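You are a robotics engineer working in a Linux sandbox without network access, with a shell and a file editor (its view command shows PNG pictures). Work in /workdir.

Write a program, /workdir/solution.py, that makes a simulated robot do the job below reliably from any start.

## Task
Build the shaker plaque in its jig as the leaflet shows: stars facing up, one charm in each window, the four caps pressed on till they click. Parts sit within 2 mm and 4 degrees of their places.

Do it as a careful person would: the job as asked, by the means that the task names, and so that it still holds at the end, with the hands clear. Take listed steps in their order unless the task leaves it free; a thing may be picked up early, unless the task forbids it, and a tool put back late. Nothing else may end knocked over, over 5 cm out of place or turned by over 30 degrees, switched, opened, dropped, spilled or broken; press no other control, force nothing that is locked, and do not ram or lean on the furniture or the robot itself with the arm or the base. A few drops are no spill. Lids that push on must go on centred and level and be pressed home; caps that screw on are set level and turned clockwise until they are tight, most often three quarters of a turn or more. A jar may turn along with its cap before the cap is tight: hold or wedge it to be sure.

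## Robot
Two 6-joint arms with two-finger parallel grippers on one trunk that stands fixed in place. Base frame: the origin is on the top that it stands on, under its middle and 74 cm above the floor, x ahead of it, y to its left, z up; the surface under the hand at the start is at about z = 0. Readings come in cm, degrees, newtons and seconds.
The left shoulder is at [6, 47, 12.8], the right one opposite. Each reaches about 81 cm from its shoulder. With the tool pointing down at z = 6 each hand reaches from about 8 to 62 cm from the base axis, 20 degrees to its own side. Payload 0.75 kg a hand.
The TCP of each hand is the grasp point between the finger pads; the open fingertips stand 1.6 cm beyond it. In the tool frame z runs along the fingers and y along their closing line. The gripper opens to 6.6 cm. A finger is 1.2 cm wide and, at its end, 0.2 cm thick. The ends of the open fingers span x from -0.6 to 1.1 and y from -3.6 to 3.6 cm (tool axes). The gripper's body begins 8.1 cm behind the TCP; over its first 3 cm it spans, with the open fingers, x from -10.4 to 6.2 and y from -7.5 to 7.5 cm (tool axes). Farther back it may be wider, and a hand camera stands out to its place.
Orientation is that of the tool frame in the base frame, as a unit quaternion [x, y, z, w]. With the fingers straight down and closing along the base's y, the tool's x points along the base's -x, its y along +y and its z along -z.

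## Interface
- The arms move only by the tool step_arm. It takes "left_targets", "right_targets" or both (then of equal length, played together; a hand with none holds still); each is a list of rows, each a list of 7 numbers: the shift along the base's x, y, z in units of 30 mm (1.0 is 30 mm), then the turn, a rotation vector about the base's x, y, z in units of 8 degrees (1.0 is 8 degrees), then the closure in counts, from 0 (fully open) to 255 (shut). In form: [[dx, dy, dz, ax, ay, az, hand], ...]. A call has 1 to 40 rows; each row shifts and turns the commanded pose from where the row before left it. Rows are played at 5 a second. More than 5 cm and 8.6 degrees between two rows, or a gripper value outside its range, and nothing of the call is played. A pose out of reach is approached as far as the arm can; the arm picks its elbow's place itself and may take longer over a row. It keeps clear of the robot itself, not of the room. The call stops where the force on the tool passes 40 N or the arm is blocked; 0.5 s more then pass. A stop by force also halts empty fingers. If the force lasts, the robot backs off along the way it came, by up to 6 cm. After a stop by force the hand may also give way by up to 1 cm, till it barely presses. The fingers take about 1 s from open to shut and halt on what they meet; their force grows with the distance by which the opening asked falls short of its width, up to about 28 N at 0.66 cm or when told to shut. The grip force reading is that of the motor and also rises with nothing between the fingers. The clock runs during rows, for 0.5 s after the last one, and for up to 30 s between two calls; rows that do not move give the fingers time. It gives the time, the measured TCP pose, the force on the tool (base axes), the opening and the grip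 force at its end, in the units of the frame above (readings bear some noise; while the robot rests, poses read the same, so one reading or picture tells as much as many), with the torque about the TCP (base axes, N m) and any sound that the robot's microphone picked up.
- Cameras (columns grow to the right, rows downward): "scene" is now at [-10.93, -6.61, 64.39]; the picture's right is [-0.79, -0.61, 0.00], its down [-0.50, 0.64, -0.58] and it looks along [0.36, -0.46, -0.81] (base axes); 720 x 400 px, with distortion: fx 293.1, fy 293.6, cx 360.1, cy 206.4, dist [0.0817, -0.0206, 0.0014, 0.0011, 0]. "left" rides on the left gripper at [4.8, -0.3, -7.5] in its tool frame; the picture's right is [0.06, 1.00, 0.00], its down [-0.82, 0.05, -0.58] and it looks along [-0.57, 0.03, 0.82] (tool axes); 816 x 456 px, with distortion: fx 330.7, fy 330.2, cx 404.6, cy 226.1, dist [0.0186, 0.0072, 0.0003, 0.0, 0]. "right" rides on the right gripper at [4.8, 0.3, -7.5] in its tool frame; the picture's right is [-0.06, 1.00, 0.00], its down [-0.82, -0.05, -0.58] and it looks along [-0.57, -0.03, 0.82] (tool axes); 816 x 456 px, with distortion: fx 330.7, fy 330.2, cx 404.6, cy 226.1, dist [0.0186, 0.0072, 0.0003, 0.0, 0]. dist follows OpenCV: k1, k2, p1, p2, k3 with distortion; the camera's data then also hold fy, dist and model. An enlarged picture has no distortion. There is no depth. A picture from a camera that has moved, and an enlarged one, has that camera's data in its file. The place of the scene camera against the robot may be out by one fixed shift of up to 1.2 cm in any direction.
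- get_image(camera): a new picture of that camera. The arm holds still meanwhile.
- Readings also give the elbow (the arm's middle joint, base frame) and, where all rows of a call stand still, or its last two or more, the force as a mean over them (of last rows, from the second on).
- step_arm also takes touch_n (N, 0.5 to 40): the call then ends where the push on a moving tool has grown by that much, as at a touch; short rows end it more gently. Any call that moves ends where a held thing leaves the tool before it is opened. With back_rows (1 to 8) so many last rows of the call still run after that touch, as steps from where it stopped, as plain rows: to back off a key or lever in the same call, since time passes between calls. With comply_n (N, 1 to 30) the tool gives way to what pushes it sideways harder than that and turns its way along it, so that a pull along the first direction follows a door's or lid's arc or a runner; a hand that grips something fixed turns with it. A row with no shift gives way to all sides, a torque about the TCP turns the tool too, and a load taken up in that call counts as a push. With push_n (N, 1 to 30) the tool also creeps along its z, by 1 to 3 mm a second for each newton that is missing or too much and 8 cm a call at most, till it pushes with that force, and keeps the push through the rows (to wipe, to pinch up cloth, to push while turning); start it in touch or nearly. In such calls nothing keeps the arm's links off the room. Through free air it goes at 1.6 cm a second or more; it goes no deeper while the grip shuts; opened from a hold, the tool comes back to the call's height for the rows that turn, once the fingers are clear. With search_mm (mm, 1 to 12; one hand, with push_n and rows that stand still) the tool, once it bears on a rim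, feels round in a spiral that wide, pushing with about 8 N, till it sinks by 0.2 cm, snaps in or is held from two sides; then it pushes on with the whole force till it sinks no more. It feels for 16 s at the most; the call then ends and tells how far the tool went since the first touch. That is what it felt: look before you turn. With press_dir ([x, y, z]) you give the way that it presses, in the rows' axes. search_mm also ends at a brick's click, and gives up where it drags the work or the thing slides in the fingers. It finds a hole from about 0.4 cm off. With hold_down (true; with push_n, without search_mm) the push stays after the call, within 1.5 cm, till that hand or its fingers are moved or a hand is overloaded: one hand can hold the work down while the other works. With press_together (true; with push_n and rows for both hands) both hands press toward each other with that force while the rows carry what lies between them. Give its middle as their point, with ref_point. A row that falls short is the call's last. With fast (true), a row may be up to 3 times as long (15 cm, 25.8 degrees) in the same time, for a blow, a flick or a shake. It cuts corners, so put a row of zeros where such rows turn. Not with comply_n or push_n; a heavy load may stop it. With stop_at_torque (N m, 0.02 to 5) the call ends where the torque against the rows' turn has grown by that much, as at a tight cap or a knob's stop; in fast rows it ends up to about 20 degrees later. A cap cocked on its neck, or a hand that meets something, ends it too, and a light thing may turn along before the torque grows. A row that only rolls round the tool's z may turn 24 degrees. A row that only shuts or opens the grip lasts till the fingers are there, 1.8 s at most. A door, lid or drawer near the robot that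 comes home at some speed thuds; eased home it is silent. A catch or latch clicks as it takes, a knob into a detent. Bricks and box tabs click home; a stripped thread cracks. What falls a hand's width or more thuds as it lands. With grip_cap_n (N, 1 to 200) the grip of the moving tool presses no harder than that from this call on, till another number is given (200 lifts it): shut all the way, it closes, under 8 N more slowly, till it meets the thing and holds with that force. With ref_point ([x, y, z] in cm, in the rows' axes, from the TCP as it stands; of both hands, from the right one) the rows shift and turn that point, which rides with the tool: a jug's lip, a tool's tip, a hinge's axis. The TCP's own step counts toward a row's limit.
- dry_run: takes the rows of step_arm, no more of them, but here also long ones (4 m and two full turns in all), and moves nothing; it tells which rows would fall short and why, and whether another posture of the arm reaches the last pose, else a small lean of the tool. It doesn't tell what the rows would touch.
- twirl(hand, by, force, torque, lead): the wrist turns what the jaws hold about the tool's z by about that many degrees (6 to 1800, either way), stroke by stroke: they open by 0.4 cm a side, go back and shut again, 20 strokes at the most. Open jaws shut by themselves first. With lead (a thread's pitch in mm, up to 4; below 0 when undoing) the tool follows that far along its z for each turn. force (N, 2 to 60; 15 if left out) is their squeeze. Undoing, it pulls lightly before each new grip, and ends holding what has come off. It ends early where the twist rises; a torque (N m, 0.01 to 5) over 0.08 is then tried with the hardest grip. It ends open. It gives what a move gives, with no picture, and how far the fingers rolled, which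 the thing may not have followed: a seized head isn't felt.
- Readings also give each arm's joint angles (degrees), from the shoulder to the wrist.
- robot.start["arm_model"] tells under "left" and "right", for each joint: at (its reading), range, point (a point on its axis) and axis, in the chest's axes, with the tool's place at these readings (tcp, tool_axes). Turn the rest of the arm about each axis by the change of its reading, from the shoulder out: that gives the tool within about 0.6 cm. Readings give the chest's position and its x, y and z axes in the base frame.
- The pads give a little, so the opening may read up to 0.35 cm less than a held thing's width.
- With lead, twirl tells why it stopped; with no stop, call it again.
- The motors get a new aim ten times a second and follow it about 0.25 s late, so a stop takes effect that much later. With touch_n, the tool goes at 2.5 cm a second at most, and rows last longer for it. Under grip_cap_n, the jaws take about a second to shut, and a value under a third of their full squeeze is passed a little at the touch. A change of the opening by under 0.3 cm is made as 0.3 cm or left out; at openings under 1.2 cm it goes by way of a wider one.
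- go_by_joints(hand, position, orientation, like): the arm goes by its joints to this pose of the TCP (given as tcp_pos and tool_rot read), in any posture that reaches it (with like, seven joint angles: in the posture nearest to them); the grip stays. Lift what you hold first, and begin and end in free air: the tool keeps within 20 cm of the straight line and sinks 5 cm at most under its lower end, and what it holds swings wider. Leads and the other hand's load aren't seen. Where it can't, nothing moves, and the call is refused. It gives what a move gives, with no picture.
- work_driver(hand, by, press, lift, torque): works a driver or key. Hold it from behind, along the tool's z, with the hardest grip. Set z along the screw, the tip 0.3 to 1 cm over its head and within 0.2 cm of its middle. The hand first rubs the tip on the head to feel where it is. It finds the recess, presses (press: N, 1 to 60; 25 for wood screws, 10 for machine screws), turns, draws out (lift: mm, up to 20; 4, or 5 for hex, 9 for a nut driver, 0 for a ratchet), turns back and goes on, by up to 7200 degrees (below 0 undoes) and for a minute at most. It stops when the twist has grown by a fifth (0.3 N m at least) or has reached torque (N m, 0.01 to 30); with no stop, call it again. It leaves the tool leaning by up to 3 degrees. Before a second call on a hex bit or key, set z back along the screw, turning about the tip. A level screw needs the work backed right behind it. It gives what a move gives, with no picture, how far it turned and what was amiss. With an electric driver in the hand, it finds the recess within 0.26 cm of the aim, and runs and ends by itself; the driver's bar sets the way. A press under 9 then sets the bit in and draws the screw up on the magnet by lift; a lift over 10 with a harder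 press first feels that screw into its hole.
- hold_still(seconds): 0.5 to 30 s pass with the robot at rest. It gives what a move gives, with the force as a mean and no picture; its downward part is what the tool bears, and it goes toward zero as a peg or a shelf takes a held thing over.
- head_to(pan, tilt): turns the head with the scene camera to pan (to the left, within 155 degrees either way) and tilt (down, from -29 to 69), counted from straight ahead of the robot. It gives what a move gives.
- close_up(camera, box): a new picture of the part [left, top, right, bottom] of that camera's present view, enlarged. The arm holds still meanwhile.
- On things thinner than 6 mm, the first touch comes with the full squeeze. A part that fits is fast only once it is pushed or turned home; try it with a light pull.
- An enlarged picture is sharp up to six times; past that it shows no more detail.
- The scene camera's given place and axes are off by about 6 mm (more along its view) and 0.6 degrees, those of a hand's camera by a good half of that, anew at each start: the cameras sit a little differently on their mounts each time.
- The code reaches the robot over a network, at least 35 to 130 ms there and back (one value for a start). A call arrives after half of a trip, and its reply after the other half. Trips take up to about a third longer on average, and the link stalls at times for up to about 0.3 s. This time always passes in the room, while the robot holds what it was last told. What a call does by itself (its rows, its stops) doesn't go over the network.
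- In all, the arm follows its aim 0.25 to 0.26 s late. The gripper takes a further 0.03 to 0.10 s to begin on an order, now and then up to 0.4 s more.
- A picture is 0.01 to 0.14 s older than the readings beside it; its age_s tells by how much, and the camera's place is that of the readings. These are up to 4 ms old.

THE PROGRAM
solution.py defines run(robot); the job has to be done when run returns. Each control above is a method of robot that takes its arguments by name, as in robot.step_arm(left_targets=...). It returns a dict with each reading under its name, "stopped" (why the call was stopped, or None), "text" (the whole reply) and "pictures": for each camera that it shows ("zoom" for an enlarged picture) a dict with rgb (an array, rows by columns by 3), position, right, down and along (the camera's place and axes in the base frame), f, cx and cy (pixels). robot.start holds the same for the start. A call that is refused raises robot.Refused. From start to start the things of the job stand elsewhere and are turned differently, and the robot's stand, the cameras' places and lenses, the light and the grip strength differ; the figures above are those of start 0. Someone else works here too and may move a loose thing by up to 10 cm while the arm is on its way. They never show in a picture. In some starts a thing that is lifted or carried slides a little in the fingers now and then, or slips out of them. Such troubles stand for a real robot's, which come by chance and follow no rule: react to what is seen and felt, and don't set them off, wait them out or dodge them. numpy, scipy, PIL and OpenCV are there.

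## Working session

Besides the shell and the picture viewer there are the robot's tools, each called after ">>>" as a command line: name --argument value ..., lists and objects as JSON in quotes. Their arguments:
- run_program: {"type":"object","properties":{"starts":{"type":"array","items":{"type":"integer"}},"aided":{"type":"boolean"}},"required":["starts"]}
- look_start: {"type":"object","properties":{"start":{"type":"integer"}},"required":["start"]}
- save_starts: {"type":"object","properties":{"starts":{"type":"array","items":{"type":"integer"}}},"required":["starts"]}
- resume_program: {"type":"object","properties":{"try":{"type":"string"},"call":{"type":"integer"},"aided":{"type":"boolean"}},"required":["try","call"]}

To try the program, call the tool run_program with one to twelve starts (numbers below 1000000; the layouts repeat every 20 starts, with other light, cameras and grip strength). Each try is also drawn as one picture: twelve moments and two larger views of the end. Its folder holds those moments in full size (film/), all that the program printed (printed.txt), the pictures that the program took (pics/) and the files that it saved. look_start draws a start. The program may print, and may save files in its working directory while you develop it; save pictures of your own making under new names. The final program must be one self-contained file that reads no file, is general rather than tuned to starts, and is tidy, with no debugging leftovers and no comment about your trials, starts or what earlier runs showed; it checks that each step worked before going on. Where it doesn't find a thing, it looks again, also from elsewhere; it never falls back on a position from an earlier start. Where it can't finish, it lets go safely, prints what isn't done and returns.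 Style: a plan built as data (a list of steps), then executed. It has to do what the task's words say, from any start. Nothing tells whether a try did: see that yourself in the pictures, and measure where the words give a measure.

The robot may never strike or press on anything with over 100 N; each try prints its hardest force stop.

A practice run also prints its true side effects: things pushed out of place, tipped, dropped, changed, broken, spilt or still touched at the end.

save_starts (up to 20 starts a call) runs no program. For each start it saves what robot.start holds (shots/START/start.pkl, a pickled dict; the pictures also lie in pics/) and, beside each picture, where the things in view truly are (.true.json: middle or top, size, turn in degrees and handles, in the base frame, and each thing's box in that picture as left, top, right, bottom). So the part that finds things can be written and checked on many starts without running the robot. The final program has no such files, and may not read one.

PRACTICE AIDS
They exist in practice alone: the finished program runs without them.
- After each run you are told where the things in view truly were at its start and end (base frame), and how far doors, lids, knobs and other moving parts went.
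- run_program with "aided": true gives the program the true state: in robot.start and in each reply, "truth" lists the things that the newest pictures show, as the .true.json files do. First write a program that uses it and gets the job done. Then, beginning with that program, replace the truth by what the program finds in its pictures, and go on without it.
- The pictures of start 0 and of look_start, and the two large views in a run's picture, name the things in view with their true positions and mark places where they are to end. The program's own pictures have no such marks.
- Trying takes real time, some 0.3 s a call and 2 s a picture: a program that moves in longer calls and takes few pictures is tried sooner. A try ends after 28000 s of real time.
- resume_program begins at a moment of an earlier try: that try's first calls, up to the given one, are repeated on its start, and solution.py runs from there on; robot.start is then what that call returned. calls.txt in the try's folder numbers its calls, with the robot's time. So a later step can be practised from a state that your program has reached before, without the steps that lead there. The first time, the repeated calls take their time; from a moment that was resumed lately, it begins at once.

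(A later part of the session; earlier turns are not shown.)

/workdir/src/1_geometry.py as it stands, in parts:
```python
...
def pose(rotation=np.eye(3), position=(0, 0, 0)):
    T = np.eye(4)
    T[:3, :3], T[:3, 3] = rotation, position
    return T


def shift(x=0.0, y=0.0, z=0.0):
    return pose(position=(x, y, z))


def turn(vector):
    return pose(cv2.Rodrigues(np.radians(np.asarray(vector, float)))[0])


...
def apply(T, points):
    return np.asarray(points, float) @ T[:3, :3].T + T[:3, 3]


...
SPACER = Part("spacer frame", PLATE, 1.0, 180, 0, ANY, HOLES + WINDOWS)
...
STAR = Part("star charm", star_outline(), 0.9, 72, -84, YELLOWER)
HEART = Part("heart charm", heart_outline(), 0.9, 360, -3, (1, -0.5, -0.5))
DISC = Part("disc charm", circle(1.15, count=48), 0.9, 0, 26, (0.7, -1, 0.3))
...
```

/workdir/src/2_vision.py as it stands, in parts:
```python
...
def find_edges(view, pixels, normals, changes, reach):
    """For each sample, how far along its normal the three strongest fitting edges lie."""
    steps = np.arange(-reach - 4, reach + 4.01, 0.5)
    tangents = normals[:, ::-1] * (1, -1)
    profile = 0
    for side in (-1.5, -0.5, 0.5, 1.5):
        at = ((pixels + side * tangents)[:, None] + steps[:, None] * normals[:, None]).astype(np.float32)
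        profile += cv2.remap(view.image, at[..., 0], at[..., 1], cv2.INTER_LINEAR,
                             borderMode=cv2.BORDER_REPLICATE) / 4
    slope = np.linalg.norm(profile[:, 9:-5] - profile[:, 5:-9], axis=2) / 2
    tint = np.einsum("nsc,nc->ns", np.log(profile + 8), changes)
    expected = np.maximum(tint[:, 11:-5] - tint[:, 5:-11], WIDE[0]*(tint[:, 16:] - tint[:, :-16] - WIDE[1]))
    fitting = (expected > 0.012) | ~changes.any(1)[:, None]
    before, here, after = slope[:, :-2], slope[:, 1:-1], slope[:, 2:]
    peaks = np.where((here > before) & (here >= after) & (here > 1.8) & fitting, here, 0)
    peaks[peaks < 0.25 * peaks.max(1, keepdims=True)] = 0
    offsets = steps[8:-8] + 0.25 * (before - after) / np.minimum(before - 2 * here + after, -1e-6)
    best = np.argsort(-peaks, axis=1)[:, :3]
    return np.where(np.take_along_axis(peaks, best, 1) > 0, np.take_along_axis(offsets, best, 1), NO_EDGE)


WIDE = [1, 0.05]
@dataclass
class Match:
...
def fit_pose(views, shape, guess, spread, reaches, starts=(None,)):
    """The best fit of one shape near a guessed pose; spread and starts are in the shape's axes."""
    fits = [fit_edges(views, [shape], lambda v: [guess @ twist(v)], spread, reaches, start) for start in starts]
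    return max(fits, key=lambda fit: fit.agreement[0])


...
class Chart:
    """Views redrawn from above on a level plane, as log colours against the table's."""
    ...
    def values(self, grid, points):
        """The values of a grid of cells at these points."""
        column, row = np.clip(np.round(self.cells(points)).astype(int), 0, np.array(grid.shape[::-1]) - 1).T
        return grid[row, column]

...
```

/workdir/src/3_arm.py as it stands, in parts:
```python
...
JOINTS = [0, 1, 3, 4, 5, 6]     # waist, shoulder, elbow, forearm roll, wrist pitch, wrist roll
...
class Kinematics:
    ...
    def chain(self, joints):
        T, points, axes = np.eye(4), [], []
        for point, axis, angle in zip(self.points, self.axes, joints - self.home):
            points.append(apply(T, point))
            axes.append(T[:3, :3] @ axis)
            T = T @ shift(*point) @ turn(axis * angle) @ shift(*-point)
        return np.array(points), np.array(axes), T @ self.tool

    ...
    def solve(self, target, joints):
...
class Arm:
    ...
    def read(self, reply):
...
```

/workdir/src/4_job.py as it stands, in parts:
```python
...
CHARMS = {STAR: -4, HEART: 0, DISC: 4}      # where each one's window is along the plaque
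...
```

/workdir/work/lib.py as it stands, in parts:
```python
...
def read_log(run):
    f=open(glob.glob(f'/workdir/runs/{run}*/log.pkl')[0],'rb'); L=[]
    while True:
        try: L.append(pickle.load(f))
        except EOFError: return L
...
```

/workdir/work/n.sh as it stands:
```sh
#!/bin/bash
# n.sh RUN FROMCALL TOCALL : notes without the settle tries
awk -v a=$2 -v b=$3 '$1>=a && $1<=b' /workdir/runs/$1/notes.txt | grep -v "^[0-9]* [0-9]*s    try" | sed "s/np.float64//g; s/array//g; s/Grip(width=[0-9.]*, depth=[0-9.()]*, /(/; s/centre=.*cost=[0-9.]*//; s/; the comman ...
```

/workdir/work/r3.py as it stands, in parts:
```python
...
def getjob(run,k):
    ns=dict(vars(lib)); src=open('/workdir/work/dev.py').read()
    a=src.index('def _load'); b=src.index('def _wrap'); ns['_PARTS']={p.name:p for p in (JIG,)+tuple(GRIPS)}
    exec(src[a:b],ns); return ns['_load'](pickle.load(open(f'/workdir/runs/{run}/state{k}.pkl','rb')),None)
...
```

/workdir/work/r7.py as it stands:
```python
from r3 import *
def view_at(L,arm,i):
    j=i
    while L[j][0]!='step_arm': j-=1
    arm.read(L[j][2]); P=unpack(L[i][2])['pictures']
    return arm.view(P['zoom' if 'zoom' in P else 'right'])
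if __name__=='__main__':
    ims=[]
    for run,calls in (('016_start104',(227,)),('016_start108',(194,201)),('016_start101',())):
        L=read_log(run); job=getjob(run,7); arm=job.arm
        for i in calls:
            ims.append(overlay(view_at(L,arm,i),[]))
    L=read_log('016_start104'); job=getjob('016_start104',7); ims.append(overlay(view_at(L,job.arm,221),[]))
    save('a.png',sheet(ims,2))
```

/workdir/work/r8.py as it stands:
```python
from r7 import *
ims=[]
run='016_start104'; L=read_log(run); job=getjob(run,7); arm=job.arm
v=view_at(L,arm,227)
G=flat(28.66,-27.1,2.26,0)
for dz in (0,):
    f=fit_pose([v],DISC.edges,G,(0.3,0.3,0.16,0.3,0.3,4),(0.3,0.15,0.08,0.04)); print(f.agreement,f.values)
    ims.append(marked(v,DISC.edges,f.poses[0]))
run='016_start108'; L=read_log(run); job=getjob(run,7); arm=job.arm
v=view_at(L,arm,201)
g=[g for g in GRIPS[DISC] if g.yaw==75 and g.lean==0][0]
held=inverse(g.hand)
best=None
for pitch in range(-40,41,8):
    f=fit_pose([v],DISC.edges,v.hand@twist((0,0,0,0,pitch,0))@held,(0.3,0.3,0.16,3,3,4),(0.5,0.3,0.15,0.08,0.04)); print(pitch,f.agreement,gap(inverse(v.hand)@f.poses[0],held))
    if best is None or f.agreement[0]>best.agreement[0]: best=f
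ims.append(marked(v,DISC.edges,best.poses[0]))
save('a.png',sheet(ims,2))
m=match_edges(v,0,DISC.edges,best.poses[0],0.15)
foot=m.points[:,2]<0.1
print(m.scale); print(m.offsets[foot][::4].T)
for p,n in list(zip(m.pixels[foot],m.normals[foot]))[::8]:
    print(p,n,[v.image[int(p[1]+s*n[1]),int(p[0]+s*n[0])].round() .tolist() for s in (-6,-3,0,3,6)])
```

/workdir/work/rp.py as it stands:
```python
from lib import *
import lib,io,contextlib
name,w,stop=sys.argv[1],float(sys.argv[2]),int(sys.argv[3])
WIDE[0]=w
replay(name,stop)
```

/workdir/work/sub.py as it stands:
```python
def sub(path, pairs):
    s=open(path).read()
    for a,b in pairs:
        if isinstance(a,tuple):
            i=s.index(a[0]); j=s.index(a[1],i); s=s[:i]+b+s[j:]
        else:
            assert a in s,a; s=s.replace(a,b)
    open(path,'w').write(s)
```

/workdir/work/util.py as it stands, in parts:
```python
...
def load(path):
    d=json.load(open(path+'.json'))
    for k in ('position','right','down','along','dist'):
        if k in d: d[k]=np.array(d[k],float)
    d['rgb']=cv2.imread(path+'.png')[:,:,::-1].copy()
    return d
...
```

```bash
cd /workdir/work && tail -5 o1.txt; python r8.py | head -12
```

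```text
199 SETBACK in recover the arm did not get there
Setback while letting go: the arm did not get there
199 SETBACK in recover the arm did not get there
Setback while letting go: the arm did not get there
199 SETBACK in recover the arm did not get there
[0.82] [ 0.    0.01 -0.03  0.02 -0.09  0.19]
-40 [0.63] [ -0.29   0.02  -0.12  -0.9  -40.47  -0.1 ]
-32 [0.91] [ -0.16   0.06  -0.28  -1.4  -32.07  -0.56]
-24 [0.93] [ -0.08   0.06  -0.2    0.05 -24.02  -0.13]
-16 [0.69] [ -0.04   0.02  -0.08   1.78 -18.48   0.2 ]
-8 [0.87] [-0.02  0.    0.01 -0.61 -4.24  0.09]
0 [0.99] [-0.   -0.01  0.02  1.17 -0.34  0.04]
8 [0.72] [ 0.05  0.01 -0.02  0.07  5.49 -0.08]
16 [0.47] [ 0.13  0.01 -0.07  0.16 14.48 -0.16]
24 [0.27] [ 0.19  0.04 -0.07 -0.17 22.95  0.02]
32 [0.17] [ 0.23  0.06 -0.07 -0.27 31.79  0.11]
40 [0.33] [ 0.23  0.1  -0.08  0.19 38.94  0.17]
```

View /workdir/work/a.png

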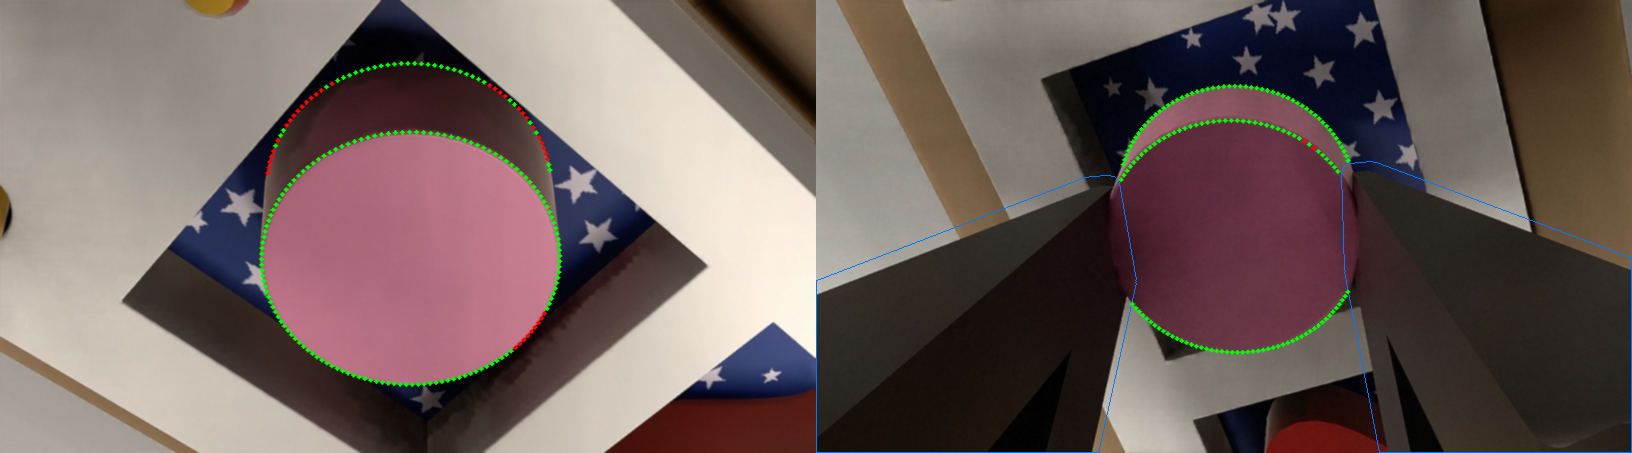

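```bash
cd /workdir && grep -n "STOPPED" runs/016_start111/notes.txt | head -3 | cut -c1-260; cd work; cat > r9.py <<'E'
from r7 import *
run='016_start111'; L=read_log(run)
i=[k for k,l in enumerate(L) if l[2].get('stopped')][0]
for k in (i-1,i,i+1,i+2,i+3):
    r=L[k][2]; print(k,L[k][0],r.get('right_tcp_pos'),r.get('right_joint angles'),r.get('right_elbow'),r.get('right_ft_force'),str(r.get('stopped'))[:100])
print(L[i][2]['text'][:500])
job=getjob(run,7); arm=job.arm
arm.read(L[i-1][2] if L[i-1][0]=='step_arm' else L[i-2][2] if L[i-2][0]=='step_arm' else L[i-3][2])
T=arm.tool
for row in L[i][1]['right_targets']:
    T=pose(turn(np.array(row[3:6])*8)[:3,:3]@T[:3,:3],T[:3,3]+np.array(row[:3])*3)
q=arm.kinematics.solve(T,np.array(L[i][2]['right_joint angles'])[JOINTS]); print(T[:3,3],q,arm.kinematics.chain(q)[0][2])
print(arm.kinematics.points,arm.kinematics.home,arm.kinematics.low,arm.kinematics.high)
E
python r9.py; ls ../runs/016_start111 ../runs/016_start111/film
```

```text
103:165 270s STOPPED stopped in row 16 (right hand): the arm was blocked (upper arm on something outside); the commanded pose is now the measured one
106:170 277s STOPPED stopped in row 4 (right hand): the arm was blocked (upper arm on something outside); the commanded pose is now the measured one
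109:174 282s STOPPED stopped in row 4 (right hand): the arm was blocked (upper arm on something outside); the commanded pose is now the measured one
164 dry_run None None None None None
165 step_arm [9.29, -30.24, 9.38] [80.4, -30.3, 0.0, 144.7, -1.4, 66.4, -4.9] [4.32, -56.89, 41.69] [-0.8, -1.8, -1.0] stopped in row 16 (right hand): the arm was blocked (upper arm on something outside); the commanded 
166 step_arm [9.33, -30.01, 9.38] [80.4, -30.3, 0.0, 144.6, -1.4, 65.7, -4.9] [4.32, -56.89, 41.69] [0.3, 0.2, 0.4] None
167 step_arm [9.34, -29.99, 9.39] [80.4, -30.3, 0.0, 144.6, -1.4, 65.7, -4.9] [4.32, -56.89, 41.69] [0.2, -0.1, -0.2] None
168 step_arm [9.33, -29.98, 9.4] [80.4, -30.3, 0.0, 144.6, -1.4, 65.8, -4.9] [4.32, -56.89, 41.69] [0.2, 2.0, -1.6] None
time_s: 270.1
left_tcp_pos: [39.58, 46.99, 27.1]
left_tool_rot: [-0.001, 1.0, 0.003, -0.007]
left_ft_force: [-0.2, -0.7, 0.3]
left_wrist_torque: [0.02, 0.02, 0.0]
left_gripper_width: 6.61
left_grasp_force: 0.0
left_joint angles: [0.2, -3.5, 0.0, 85.8, -0.3, 98.5, 0.2]
left_elbow: [10.11, 47.0, 43.09]
right_tcp_pos: [9.29, -30.24, 9.38]
right_tool_rot: [-0.681, 0.732, -0.012, 0.002]
right_ft_force: [-0.8, -1.8, -1.0]
right_wrist_torque: [0.05, -0.01, -0.04]
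right_gripper_width: 6.57
right_grasp_f
../runs/016_start111:
calls.txt
film
film.png
log.pkl
notes.txt
pics
printed.txt
solution.py
state0.pkl
state1.pkl
state2.pkl
state3.pkl
state4.pkl
state5.pkl
state6.pkl
state7.pkl

../runs/016_start111/film:
00_0s.png
01_19s.png
02_41s.png
03_66s.png
04_87s.png
05_107s.png
06_128s.png
07_155s.png
08_186s.png
09_236s.png
10_278s.png
11_325s.pngTraceback (most recent call last):
  File "/workdir/work/r9.py", line 8, in <module>
    arm.read(L[i-1][2] if L[i-1][0]=='step_arm' else L[i-2][2] if L[i-2][0]=='step_arm' else L[i-3][2])
    ~~~~~~~~^^^^^^^^^^^^^^^^^^^^^^^^^^^^^^^^^^^^^^^^^^^^^^^^^^^^^^^^^^^^^^^^^^^^^^^^^^^^^^^^^^^^^^^^^^^
  File "sol", line 691, in read
KeyError: 'right_tool_rot'
```

View /workdir/runs/016_start111/film/10_278s.png

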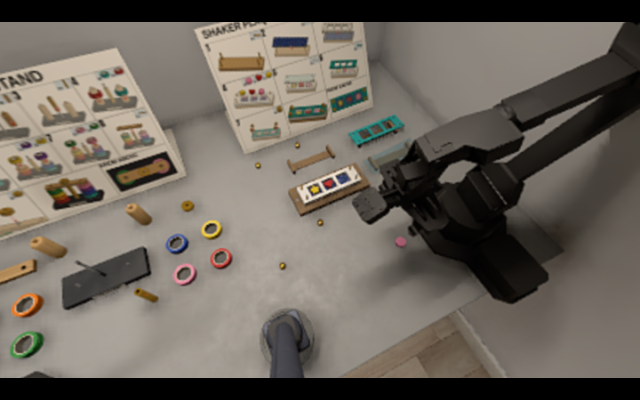

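```bash
cd /workdir/work; cat > r10.py <<'E'
from r7 import *
import glob,os
# smallest elbow y, x reached in all runs without a block
for d in sorted(glob.glob('/workdir/runs/01[3-6]*')):
    L=read_log(os.path.basename(d)); E=np.array([l[2]['right_elbow']+[l[2]['right_joint angles'][0],l[2]['right_joint angles'][1]] for l in L if 'right_elbow' in l[2]])
    print(os.path.basename(d),E[E[:,1].argmin()],E[E[:,0].argmin()],E[E[:,4].argmin()])
job=getjob('016_start111',7); k=job.arm.kinematics
print(k.points,k.home,k.low,k.high)
for n in range(20):
    t=json.load(open(glob.glob(f'/workdir/shots/{n}/pics/*scene.true.json')[0])); t=t['things'] if isinstance(t,dict) else t
    c=[(round(np.hypot(x['centre'][0]-6,x['centre'][1]+47)),x['name'][:12],x['centre'][:2]) for x in t if any(w in x['name'] for w in ('charm','cap')) ]
    print(n,sorted(c)[:2])
E
python r10.py
```

```text
013_start0 [  0.2  -48.3   42.81  12.3  -22.4 ] [  0.2  -48.3   42.81  12.3  -22.4 ] [  0.2  -48.3   42.81  12.3  -22.4 ]
014_start0 [  3.01 -50.7   43.01  50.9  -20.2 ] [  3.01 -50.7   43.01  50.9  -20.2 ] [  3.01 -50.7   43.01  50.9  -20.2 ]
015_start101 [ -5.4  -49.39  41.09  12.1  -33.6 ] [ -5.4  -49.39  41.09  12.1  -33.6 ] [ -5.4  -49.39  41.09  12.1  -33.6 ]
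015_start102 [  5.4 -49.7  43.3  77.1 -16.5] [ -4.89 -48.7   41.3    8.7  -32.3 ] [ -4.89 -48.7   41.3    8.7  -32.3 ]
015_start117 [ -0.48 -47.9   42.68   8.   -23.6 ] [ -0.48 -47.9   42.68   8.   -23.6 ] [ -0.48 -47.9   42.68   8.   -23.6 ]
016_start101 [ -5.6  -49.29  41.    11.2  -33.9 ] [ -5.6  -49.29  41.    11.2  -33.9 ] [ -5.6  -49.29  41.    11.2  -33.9 ]
016_start104 [ -6.59 -49.6   40.51  11.4  -36.2 ] [ -6.59 -49.6   40.51  11.4  -36.2 ] [ -6.59 -49.6   40.51  11.4  -36.2 ]
016_start106 [  4.7  -49.49  43.29  63.   -16.5 ] [ -0.08 -47.29  42.79   2.8  -22.7 ] [ -0.08 -47.29  42.79   2.8  -22.7 ]
016_start108 [ -0.1  -47.91  42.82   8.1  -22.8 ] [ -0.1  -47.91  42.82   8.1  -22.8 ] [ -0.1  -47.91  42.82   8.1  -22.8 ]
016_start111 [  4.39 -56.91  41.69  80.6  -30.3 ] [ -5.42 -50.1   41.02  15.1  -34.  ] [ -5.42 -50.1   41.02  15.1  -34.  ]
016_start117 [  3.12 -48.01  43.2   19.6  -16.9 ] [ -0.49 -47.92  42.71   7.9  -23.7 ] [ -0.49 -47.92  42.71   7.9  -23.7 ]
[[  6.   -47.03   8.01]
 [  6.   -47.03  12.81]
 [  5.11 -47.54  43.38]
 [ 22.31 -37.74  46.24]
 [ 30.91 -32.84  47.67]
 [ 30.8  -32.91  37.2 ]] [ 29.67 -13.14  94.92  -0.05  98.94  29.74] [-175. -104.    2. -175. -105. -175.] [175.  70. 178. 175. 126. 175.]
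0 [(22, 'brass press ', [19.6, -29.6]), (40, 'red heart ch', [18.5, -8.8])]
1 [(27, 'brass press ', [4.2, -19.8]), (46, 'red heart ch', [18.8, -3.2])]
2 [(23, 'yellow star ', [10.7, -24.3]), (29, 'brass press ', [11.8, -18.6])]
3 [(21, 'brass press ', [19.3, -31.2]), (27, 'pink disc ch', [12.3, -20.9])]
4 [(15, 'brass press ', [14.8, -34.9]), (31, 'yellow star ', [19.0, -19.3])]
5 [(17, 'pink disc ch', [15.0, -32.1]), (27, 'brass press ', [19.7, -24.0])]
6 [(25, 'brass press ', [15.3, -23.8]), (27, 'pink disc ch', [6.9, -19.9])]
7 [(16, 'pink disc ch', [13.4, -32.7]), (21, 'yellow star ', [12.8, -27.4])]
8 [(25, 'brass press ', [23.1, -28.2]), (34, 'pink disc ch', [16.3, -14.7])]
9 [(28, 'brass press ', [17.5, -21.4]), (40, 'brass press ', [13.1, -8.1])]
10 [(19, 'yellow star ', [15.7, -30.6]), (26, 'brass press ', [17.3, -23.4])]
11 [(16, 'pink disc ch', [7.3, -31.4]), (33, 'brass press ', [20.1, -16.8])]
12 [(29, 'pink disc ch', [25.3, -25.9]), (42, 'brass press ', [20.2, -7.1])]
13 [(26, 'brass press ', [19.8, -25.5]), (33, 'pink disc ch', [16.6, -15.8])]
14 [(20, 'brass press ', [10.5, -27.0]), (26, 'brass press ', [11.2, -22.0])]
15 [(30, 'brass press ', [16.9, -18.7]), (34, 'red heart ch', [14.9, -14.0])]
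16 [(29, 'yellow star ', [6.6, -17.7]), (31, 'brass press ', [17.4, -18.4])]
17 [(26, 'yellow star ', [21.5, -25.6]), (33, 'brass press ', [20.7, -17.9])]
18 [(20, 'brass press ', [11.5, -28.2]), (28, 'yellow star ', [8.3, -18.6])]
19 [(32, 'brass press ', [17.3, -16.7]), (38, 'brass press ', [15.7, -9.8])]
```

```bash
cd /workdir; for d in runs/01[2-6]*; do grep -H -B3 "left the tool" $d/notes.txt | grep -v SETBACK | grep -v "   try" | sed 's/runs.//; s/.notes.txt//; s/  */ /g' | cut -c1-130; done | head -40; cd work; cat > r11.py <<'E'
from r7 import *
import glob,os
F=[]
for d in sorted(glob.glob('/workdir/runs/01[5-6]*')):
    L=read_log(os.path.basename(d))
    f=np.array([l[2]['right_ft_force'] for l in L if l[0]=='step_arm' and len(l[1].get('right_targets',[]))==14]).reshape(-1,3)
    if len(f): print(os.path.basename(d),len(f),np.percentile(f[:,2],[0,10,50,90,100]))
E
python r11.py
```

```text
015_start101-503 797s entered 0.25 [ 0.05 0.15 -0.1 0.2 -0.22 0.02] [-0.5 0.7 11.5] (array([ 29.6, -29.9, 5.3]), {'tilt': 7})
015_start101:508 810s STOPPED stopped in row 4 (right hand): the held thing left the tool; the commanded pose is now the measured 
016_start108:237 404s STOPPED stopped in row 10 (right hand): the held thing left the tool; the commanded pose is now the measured
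016_start117-106 166s at grip [-0.03 -0.03 -0.01 -0.15 0.03 -0.1 ]
016_start117-107 169s shut 2.18 28.20 [-0.02 -0.02 -0.01 -0.15 0.03 -0.1 ]
016_start117:110 174s STOPPED stopped in row 7 (right hand): the held thing left the tool; the commanded pose is now the measured 
--
016_start117:262 431s STOPPED stopped in row 5 (right hand): the held thing left the tool; the commanded pose is now the measured 
015_start101 103 [-1.2  -0.1   0.6   1.48  2.2 ]
015_start102 66 [-0.6   0.    0.55  1.4   2.1 ]
015_start117 79 [-0.9  -0.2   0.4   1.22  2.3 ]
016_start101 94 [-1.4 -0.4  0.3  1.1  1.8]
016_start104 56 [-0.6  -0.25  0.8  20.55 31.6 ]
016_start108 66 [-0.7 -0.2  0.4  4.  27.8]
016_start111 28 [-1.3  -0.13  0.35  1.03  1.8 ]
016_start117 154 [-1.2  -0.47  0.4   1.    2.3 ]
```

```bash
cd /workdir; work/n.sh 016_start117 106 150 150; echo ...; work/n.sh 016_start117 236 300 150; echo; work/n.sh 016_start108 222 245 140; cat runs/016_start117/printed.txt
```

```text
106 166s at grip [-0.03 -0.03 -0.01 -0.15 0.03 -0.1 ]
107 169s shut 2.18 28.20 [-0.02 -0.02 -0.01 -0.15 0.03 -0.1 ]
110 174s STOPPED stopped in row 7 (right hand): the held thing left the tool
110 174s SETBACK the arm stopped: stopped in row 7 (right hand): the held thing left the tool
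114 180s ===== 5 drop_in star charm t 179.80
115 180s grip (yaw=396, lean=0, ) 8.89
118 182s measure star charm 0.68 [0.99] [-0.28 0.09 0.07 0.09 -4.38 5.42] [ 27.43 -23.38 0.07] 37.43 4.38
119 182s grip (yaw=396, lean=0, ) 63.77
122 185s measure star charm 0.93 [0.97] [-0.01 0.06 -0.01 -0.06 0.01 -2.26] [ 27.32 -23.35 0.06] 37.74 0.06
128 200s at grip [ 0.11 0.05 0.08 0.21 -0.16 -0.01]
129 203s shut 2.18 28.10 [ 0.11 0.05 0.07 0.09 -0.05 -0.01]
134 207s in hand star charm [0.93] [ 0.06 -0.04 -0.07 0.04 -0.1 0.05] 0.07 2.18
136 207s seated [0.95] [-0.04 0.07 -0.03 0.09 -0.06 -0.02]
142 221s in hand star charm [0.95] [ 0. -0. 0. 0.09 -0.07 -0.02] 0.00 2.18
144 225s at window [-0.03 -0.05 0.28 0.22 0.02 0.22] [-0.4 -0.2 1.5]
149 231s measure star charm 0.88 [0.98] [-0.15 0.08 0.06 -0.03 -0.07 -1.86] [ 33.29 -20.71 2.35] 54.14 0.08
149 231s placed [-0.02 -0.14 0.06 0.2 0.05 0.1 ] (([ 33. , -19.4, 2.8]), {'tilt': 0})
149 231s ===== 6 drop_in heart charm t 231.30
150 231s grip (yaw=180, lean=0, ) 24.41
...
239 383s posts [1. 0.85] [ 0.01 0.01 0.05 0.07 0.17 -0.05 0.05 -0.05 0.05]
240 383s grip (yaw=0, lean=0.0, ) 48.00
242 387s measure clear pane 0.39 [0.93] [-0. 0.04 0.04 -0.01 0.04 0.98] [ 35.16 -45.64 1.44] 93.98 0.04
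243 387s grip (yaw=0, lean=0.0, ) 48.98
249 401s at grip [-0.01 0.05 -0.02 0.26 -0.2 -0.3 ]
250 403s shut 4.90 27.20 [-0.11 0.04 -0.11 0.24 0.12 -0.3 ]
255 409s in hand clear pane [0.96] [ 0. 0.08 -0. -0.36 -0.2 -0.15] 0.09 4.90
262 431s STOPPED stopped in row 5 (right hand): the held thing left the tool
262 431s SETBACK the arm stopped: stopped in row 5 (right hand): the held thing left the tool
266 438s ===== 8 lay clear pane t 437.50
270 439s posts [0.99 0.89] [ 0.02 -0.01 0.03 0.07 0.16 -0.04 0.05 -0.05 0.05]
271 439s grip (yaw=0, lean=0.0, ) 45.00
273 444s measure clear pane 0.37 [0.84] [ 0.06 0.08 0.12 -4.45 0.65 0.39] [ 33.7 -26.38 4.12] 90.36 4.50
274 444s grip (yaw=180, lean=0.0, ) 63.40
279 460s at grip [ 0.06 0. 0.04 0.26 -0.18 -0.08]
280 463s shut 4.90 27.10 [ 0.04 0.03 0.04 0.26 -0.01 -0.17]
285 467s in hand clear pane [0.58] [-0.1 0.72 0.17 4.67 1.35 0.13] 0.76 4.90
291 482s in hand clear pane [0.85] [ 0.06 0.09 0.4 -3.35 2.75 0.3 ] 0.18 4.90
299 503s in hand clear pane [0.87] [ 0.01 0.01 0.05 -0.39 0.09 0.04] 0.02 4.90

225 382s at grip [-0.05 -0.01 0. 0.14 -0.06 0.04]
226 385s shut 2.17 26.40 [-0.04 -0. 0. 0.14 -0.06 0.04]
231 391s in hand disc charm [0.81] [ 0.02 0.03 -0. 0.26 -0.05 -0. ] 0.04 2.17
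233 391s seated [0.86] [ 0.1 -0.03 -0.03 -0.02 -0.04 0.35]
237 404s STOPPED stopped in row 10 (right hand): the held thing left the tool
237 404s SETBACK the arm stopped: stopped in row 10 (right hand): the held thing left the tool
241 411s ===== 7 drop_in disc charm t 410.70
242 411s grip (yaw=30, lean=0, ) 4.66
245 413s measure disc charm 0.83 [0.74] [ -0.25 -0.03 1.11 2.96 -10.61 -0.16] [ 33.06 -28.53 1.81] -0.44 11.02
Setback: the arm stopped: stopped in row 7 (right hand): the held thing left the tool; the commanded pose is now the measured one
Setback: the arm stopped: stopped in row 5 (right hand): the held thing left the tool; the commanded pose is now the measured one
Setback: the cap did not go over the post
The plaque is built.
```

```bash
cd /workdir; python - <<'E'
import json,glob
t=json.load(open(glob.glob('shots/0/pics/*scene.true.json')[0]))
print(type(t), t.keys() if isinstance(t,dict) else '')
for k,v in (t.items() if isinstance(t,dict) else [('things',t)]):
    if isinstance(v,list):
        for x in v: print(k,json.dumps({a:b for a,b in x.items() if a!='box'} if isinstance(x,dict) else x)[:210])
    else: print(k,str(v)[:300])
E
```

```text
<class 'dict'> dict_keys(['time_s', 'things'])
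time_s 0.0
things {"name": "starry backing board", "centre": [38.2, -23.7, 1.6], "size": [16.0, 5.0, 0.3], "yaw": -93.0, "tilt": 0, "foot_top_z": [1.4, 1.7]}
things {"name": "thick spacer frame", "centre": [20.9, -43.7, 1.9], "size": [16.0, 5.0, 1.0], "yaw": -90.0, "tilt": 0, "foot_top_z": [1.4, 2.4]}
things {"name": "clear pane", "centre": [30.2, -43.4, 1.6], "size": [16.0, 5.0, 0.3], "yaw": -95.0, "tilt": 0, "foot_top_z": [1.4, 1.7]}
things {"name": "teal front frame", "centre": [39.2, -43.5, 1.6], "size": [16.0, 5.0, 0.4], "yaw": -86.0, "tilt": 0, "foot_top_z": [1.4, 1.8]}
things {"name": "yellow star charm", "centre": [44.6, -19.6, 0.5], "size": [2.4, 2.3, 0.9], "yaw": -59.0, "tilt": 0, "foot_top_z": [0.0, 0.9]}
things {"name": "red heart charm", "centre": [18.5, -8.8, 0.5], "size": [2.3, 2.1, 0.9], "yaw": -78.0, "tilt": 0, "foot_top_z": [0.0, 0.9]}
things {"name": "pink disc charm", "centre": [35.9, -10.8, 0.5], "size": [2.3, 2.3, 0.9], "yaw": 73.0, "tilt": 0, "foot_top_z": [0.0, 0.9]}
things {"name": "brass press cap", "centre": [40.2, -12.4, 0.7], "size": [1.4, 1.4, 1.3], "yaw": -60.0, "tilt": 0, "foot_top_z": [0.0, 1.3]}
things {"name": "brass press cap", "centre": [19.6, -29.6, 0.7], "size": [1.4, 1.4, 1.3], "yaw": 78.0, "tilt": 0, "foot_top_z": [0.0, 1.3]}
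things {"name": "brass press cap", "centre": [34.1, -6.2, 0.7], "size": [1.4, 1.4, 1.3], "yaw": 103.0, "tilt": 0, "foot_top_z": [0.0, 1.3]}
things {"name": "brass press cap", "centre": [26.2, -1.0, 0.7], "size": [1.4, 1.4, 1.3], "yaw": 68.0, "tilt": 0, "foot_top_z": [0.0, 1.3]}
things {"name": "keeper bar", "centre": [38.9, 49.8, 0.5], "size": [13.0, 2.8, 1.0], "yaw": -90.0, "tilt": 0, "foot_top_z": [0.0, 1.0]}
things {"name": "washi stand leaflet", "centre": [58.3, 29.8, 13.3], "size": [42.0, 19.3, 26.5], "yaw": -90.0, "tilt": 0, "foot_top_z": [0.0, 26.5]}
things {"name": "iron stand base", "centre": [28.9, 29.8, 5.1], "size": [16.0, 7.0, 10.2], "yaw": -90.0, "tilt": 0, "foot_top_z": [0.0, 10.2]}
things {"name": "wooden spindle", "centre": [39.9, 20.8, 3.7], "size": [2.8, 2.8, 7.3], "yaw": 90.0, "tilt": 0, "foot_top_z": [0.0, 7.3]}
things {"name": "plaque back", "centre": [27.9, -23.2, 2.8], "size": [16.0, 5.0, 3.9], "yaw": -90.0, "tilt": 0, "foot_top_z": [0.8, 4.7]}
```

```bash
cd /workdir; ls start0/pics shots/0/pics; python - <<'E'
import cv2
im=cv2.imread('start0/pics/000_scene.png'); print(im.shape)
E
```

```text
shots/0/pics:
000_left.json
000_left.png
000_left.true.json
000_right.json
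000_right.png
000_right.true.json
000_scene.json
000_scene.png
000_scene.true.json

start0/pics:
000_left.json
000_left.png
000_right.json
000_right.png
000_scene.json
000_scene.png
(400, 720, 3)
```

View /workdir/start0/pics/000_scene.png

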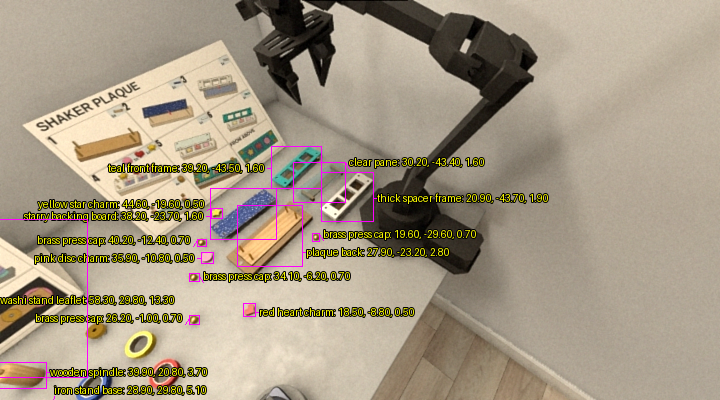

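```bash
cd /workdir; python - <<'E'
import sys; sys.path.insert(0,'work')
from sub import sub
sub('src/2_vision.py',[('WIDE[0]*(tint[:, 16:] - tint[:, :-16] - WIDE[1])','tint[:, 16:] - tint[:, :-16] - 0.05'),('WIDE = [1, 0.05]\n','')])
E
sed -i '/^WIDE/d' work/rp.py; cd work; cat > r12.py <<'E'
from r7 import *
import glob,os
for d in sorted(glob.glob('/workdir/runs/01[5-6]*')):
    run=os.path.basename(d)
    if not os.path.exists(d+'/state7.pkl'): continue
    L=read_log(run); job=getjob(run,7); arm=job.arm
    N=[l.split() for l in open(d+'/notes.txt')]; ch=None
    for l in N:
        if len(l)<4: continue
        if l[2]=='=====' : ch={'star':STAR,'heart':HEART,'disc':DISC}.get(l[5])
        if l[2]=='placed' and L[int(l[0])][0]=='close_up':
            i=int(l[0]); V=[view_at(L,arm,i-1),view_at(L,arm,i)]
            G=job.back@shift(z=2.3)
            f=fit_pose(V,SPACER.edges,G,(0.2,0.2,0.1,0.15,0.15,0.4),(0.35,0.22,0.12,0.06))
            W=f.poses[0]@shift(CHARMS[ch])
            g=fit_pose(V[1:],ch.edges,W,(0.3,0.3,0.03,0.2,0.2,5),(0.4,0.25,0.15,0.08,0.04),[(0,0,0,0,0,a) for a in ((0,180) if ch is HEART else (0,36))])
            print(run[-3:],ch.name[:5],f.agreement,f.values,g.agreement,g.values,' '.join(l[3:])[-52:-17])
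        if l[2]=='posts' and (ch is None):
            i=int(l[0]); v=view_at(L,arm,i-2)
            c=Chart([v],job.jig[:2,3]-10,job.jig[:2,3]+10,3.3,8)
            P=apply(job.back,[(x,y,0) for x in np.arange(-6,6.1,0.5) for y in (-2.05,2.05)]+[(x,y,0) for x in (-2,2) for y in np.arange(-1.5,1.6,0.5)])
            print('    tint',i,np.median(c.values(c.red,P)).round(3),np.median(c.values(c.blue,P)).round(3),np.median(c.values(c.light,P)).round(2))
E
python r12.py
```

```text
    tint 25 0.173 -0.277 0.01
    tint 59 -0.075 0.295 -0.68
101 star  [0.93] [-0.11 -0.   -0.03 -0.06  0.05 -0.05] [0.97] [-0.11  0.02  0.   -0.    0.02 -0.41] .14 -0.31] (array([ 27.9, -19.1, 2.
101 heart [0.99] [-0.04 -0.01 -0.03  0.01  0.03 -0.04] [0.91] [-0.03  0.05  0.01  0.03  0.03 -0.15] .08 -0.14] (array([ 28. , -23.1, 2.
101 disc  [0.92] [-0.08  0.01 -0.06  0.02 -0.07 -0.02] [0.8] [-0.05 -0.06 -0.02 -0.04 -0.02 -0.34] 7 0.1 0. ] (array([ 27.9, -27.1, 2.
    tint 194 0.011 -0.012 0.22
    tint 228 -0.049 0.001 0.13
    tint 25 0.183 -0.303 0.02
    tint 58 -0.068 0.31 -0.85
102 star  [0.99] [-0.04  0.12 -0.05 -0.01  0.04 -0.05] [0.98] [0.01 0.   0.01 0.   0.03 0.09] 0.08 0.16] (array([ 27.9, -19.1, 2.
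102 heart [0.99] [-0.02 -0.01 -0.02  0.01 -0.03  0.08] [0.93] [-0.08  0.09  0.02  0.02  0.03 -0.22] .08 -0.03] (array([ 28. , -23.1, 2.
102 disc  [0.95] [ 0.01 -0.08 -0.05 -0.01  0.01 -0.01] [0.88] [-0.08 -0.06 -0.02  0.02 -0.    0.37]  0.08 0. ] (array([ 27.8, -27.1, 2.
    tint 186 0.011 -0.01 0.22
    tint 218 -0.054 0.003 0.08
    tint 25 0.173 -0.268 0.02
    tint 58 -0.101 0.346 -0.56
117 star  [0.95] [-0.03  0.07 -0.04 -0.01 -0.04 -0.07] [0.97] [ 0.03 -0.02  0.01  0.03  0.01 -0.55] .09 -0.48] (array([ 33.1, -19.4, 2.
117 heart [0.98] [ 0.07  0.06 -0.06  0.01 -0.02 -0.11] [0.96] [-0.03  0.03  0.02  0.03  0.04 -0.05] .05 -0.08] (array([ 33.1, -23.2, 2.
117 disc  [0.91] [-0.13  0.05 -0.05 -0.03 -0.09 -0.11] [0.8] [ 0.21 -0.12 -0.01 -0.04 -0.01  0.32]  0.06 0. ] (array([ 32.9, -27.3, 2.
    tint 194 0.01 -0.006 0.27
    tint 230 -0.045 0.008 0.15
    tint 25 0.173 -0.28 0.01
    tint 58 -0.063 0.282 -0.78
101 star  [0.94] [ 0.08 -0.02 -0.05 -0.01 -0.02 -0.09] [0.97] [-0.07 -0.04  0.    0.02  0.02 -0.77] .04 -1.03] (array([ 27.9, -19.3, 2.
101 heart [0.98] [ 0.2  -0.1  -0.04  0.02  0.04 -0.17] [0.92] [-0.    0.04  0.01  0.04  0.04 -0.05] .06 -0.15] (array([ 28. , -23.3, 2.
101 disc  [0.94] [ 0.12 -0.05 -0.04  0.02 -0.07 -0.14] [0.8] [ 0.06  0.01 -0.02 -0.05 -0.03 -0.16]  0.09 0. ] (array([ 27.9, -27.4, 2.
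    tint 244 0.011 -0.01 0.23
    tint 276 -0.05 0.002 0.13
    tint 25 0.17 -0.266 0.01
    tint 61 -0.089 0.356 -0.73
104 star  [0.96] [ 0.14 -0.08 -0.02  0.03 -0.02 -0.25] [0.96] [0.05 0.05 0.01 0.01 0.05 0.35] 0.14 0.25] (array([ 27.9, -19.3, 2.
104 heart [0.99] [ 0.2  -0.14 -0.03  0.02  0.01 -0.36] [0.92] [-0.02  0.01  0.01  0.03  0.02 -0.15] .11 -0.2 ] (array([ 27.9, -23.3, 2.
104 disc  [0.91] [ 0.18 -0.08 -0.06 -0.05  0.01 -0.54] [0.83] [ 0.04 -0.04 -0.02 -0.   -0.02  0.28] None (array([ 27.8, -27.4, 2.
    tint 26 0.18 -0.287 -0.09
    tint 61 -0.074 0.275 -0.64
108 star  [0.89] [ 0.1   0.   -0.04  0.   -0.06  0.43] [1.] [-0.05 -0.04  0.01  0.03  0.03 -0.15] 0.08 0.14] (array([ 32.8, -19.2, 2.
108 heart [0.99] [ 0.14 -0.04 -0.04  0.02 -0.03  0.39] [0.95] [0.   0.02 0.01 0.04 0.03 0.13] 0.12 0.14] (array([ 33. , -23.3, 2.
    tint 25 0.182 -0.301 -0.04
    tint 63 -0.057 0.265 -0.64
111 star  [0.98] [-0.06  0.03 -0.06  0.   -0.02  0.34] [0.98] [0.01 0.08 0.01 0.   0.01 0.4 ] 0.18 0.75] (array([ 28.1, -19.2, 2.
111 heart [0.99] [-0.03 -0.11 -0.06  0.01 -0.1  -0.04] [0.97] [-0.02  0.01  0.02  0.02  0.02 -0.24] .18 -0.45] (array([ 27.8, -23.1, 2.
    tint 25 0.174 -0.266 0.04
    tint 60 -0.128 0.498 -0.66
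117 star  [0.9] [ 0.18  0.06 -0.01 -0.03 -0.04  0.05] [0.98] [-0.09  0.01  0.01  0.03  0.02 -0.1 ] 0.05 0.1 ] (array([ 33. , -19.4, 2.
117 heart [0.99] [ 0.28  0.03 -0.04  0.02  0.06 -0.03] [0.95] [-0.03 -0.03  0.02  0.03  0.05 -0.15] .03 -0.18] (array([ 33. , -23.3, 2.
117 disc  [0.92] [ 0.23 -0.19 -0.06 -0.   -0.08 -0.07] [0.78] [ 0.02  0.   -0.   -0.03 -0.01 -0.04] 0.07 -0. ] (array([ 32.8, -27.4, 2.
    tint 239 0.01 -0.005 0.25
    tint 270 -0.099 0.024 0.09
    tint 313 -0.044 0.008 0.16
```

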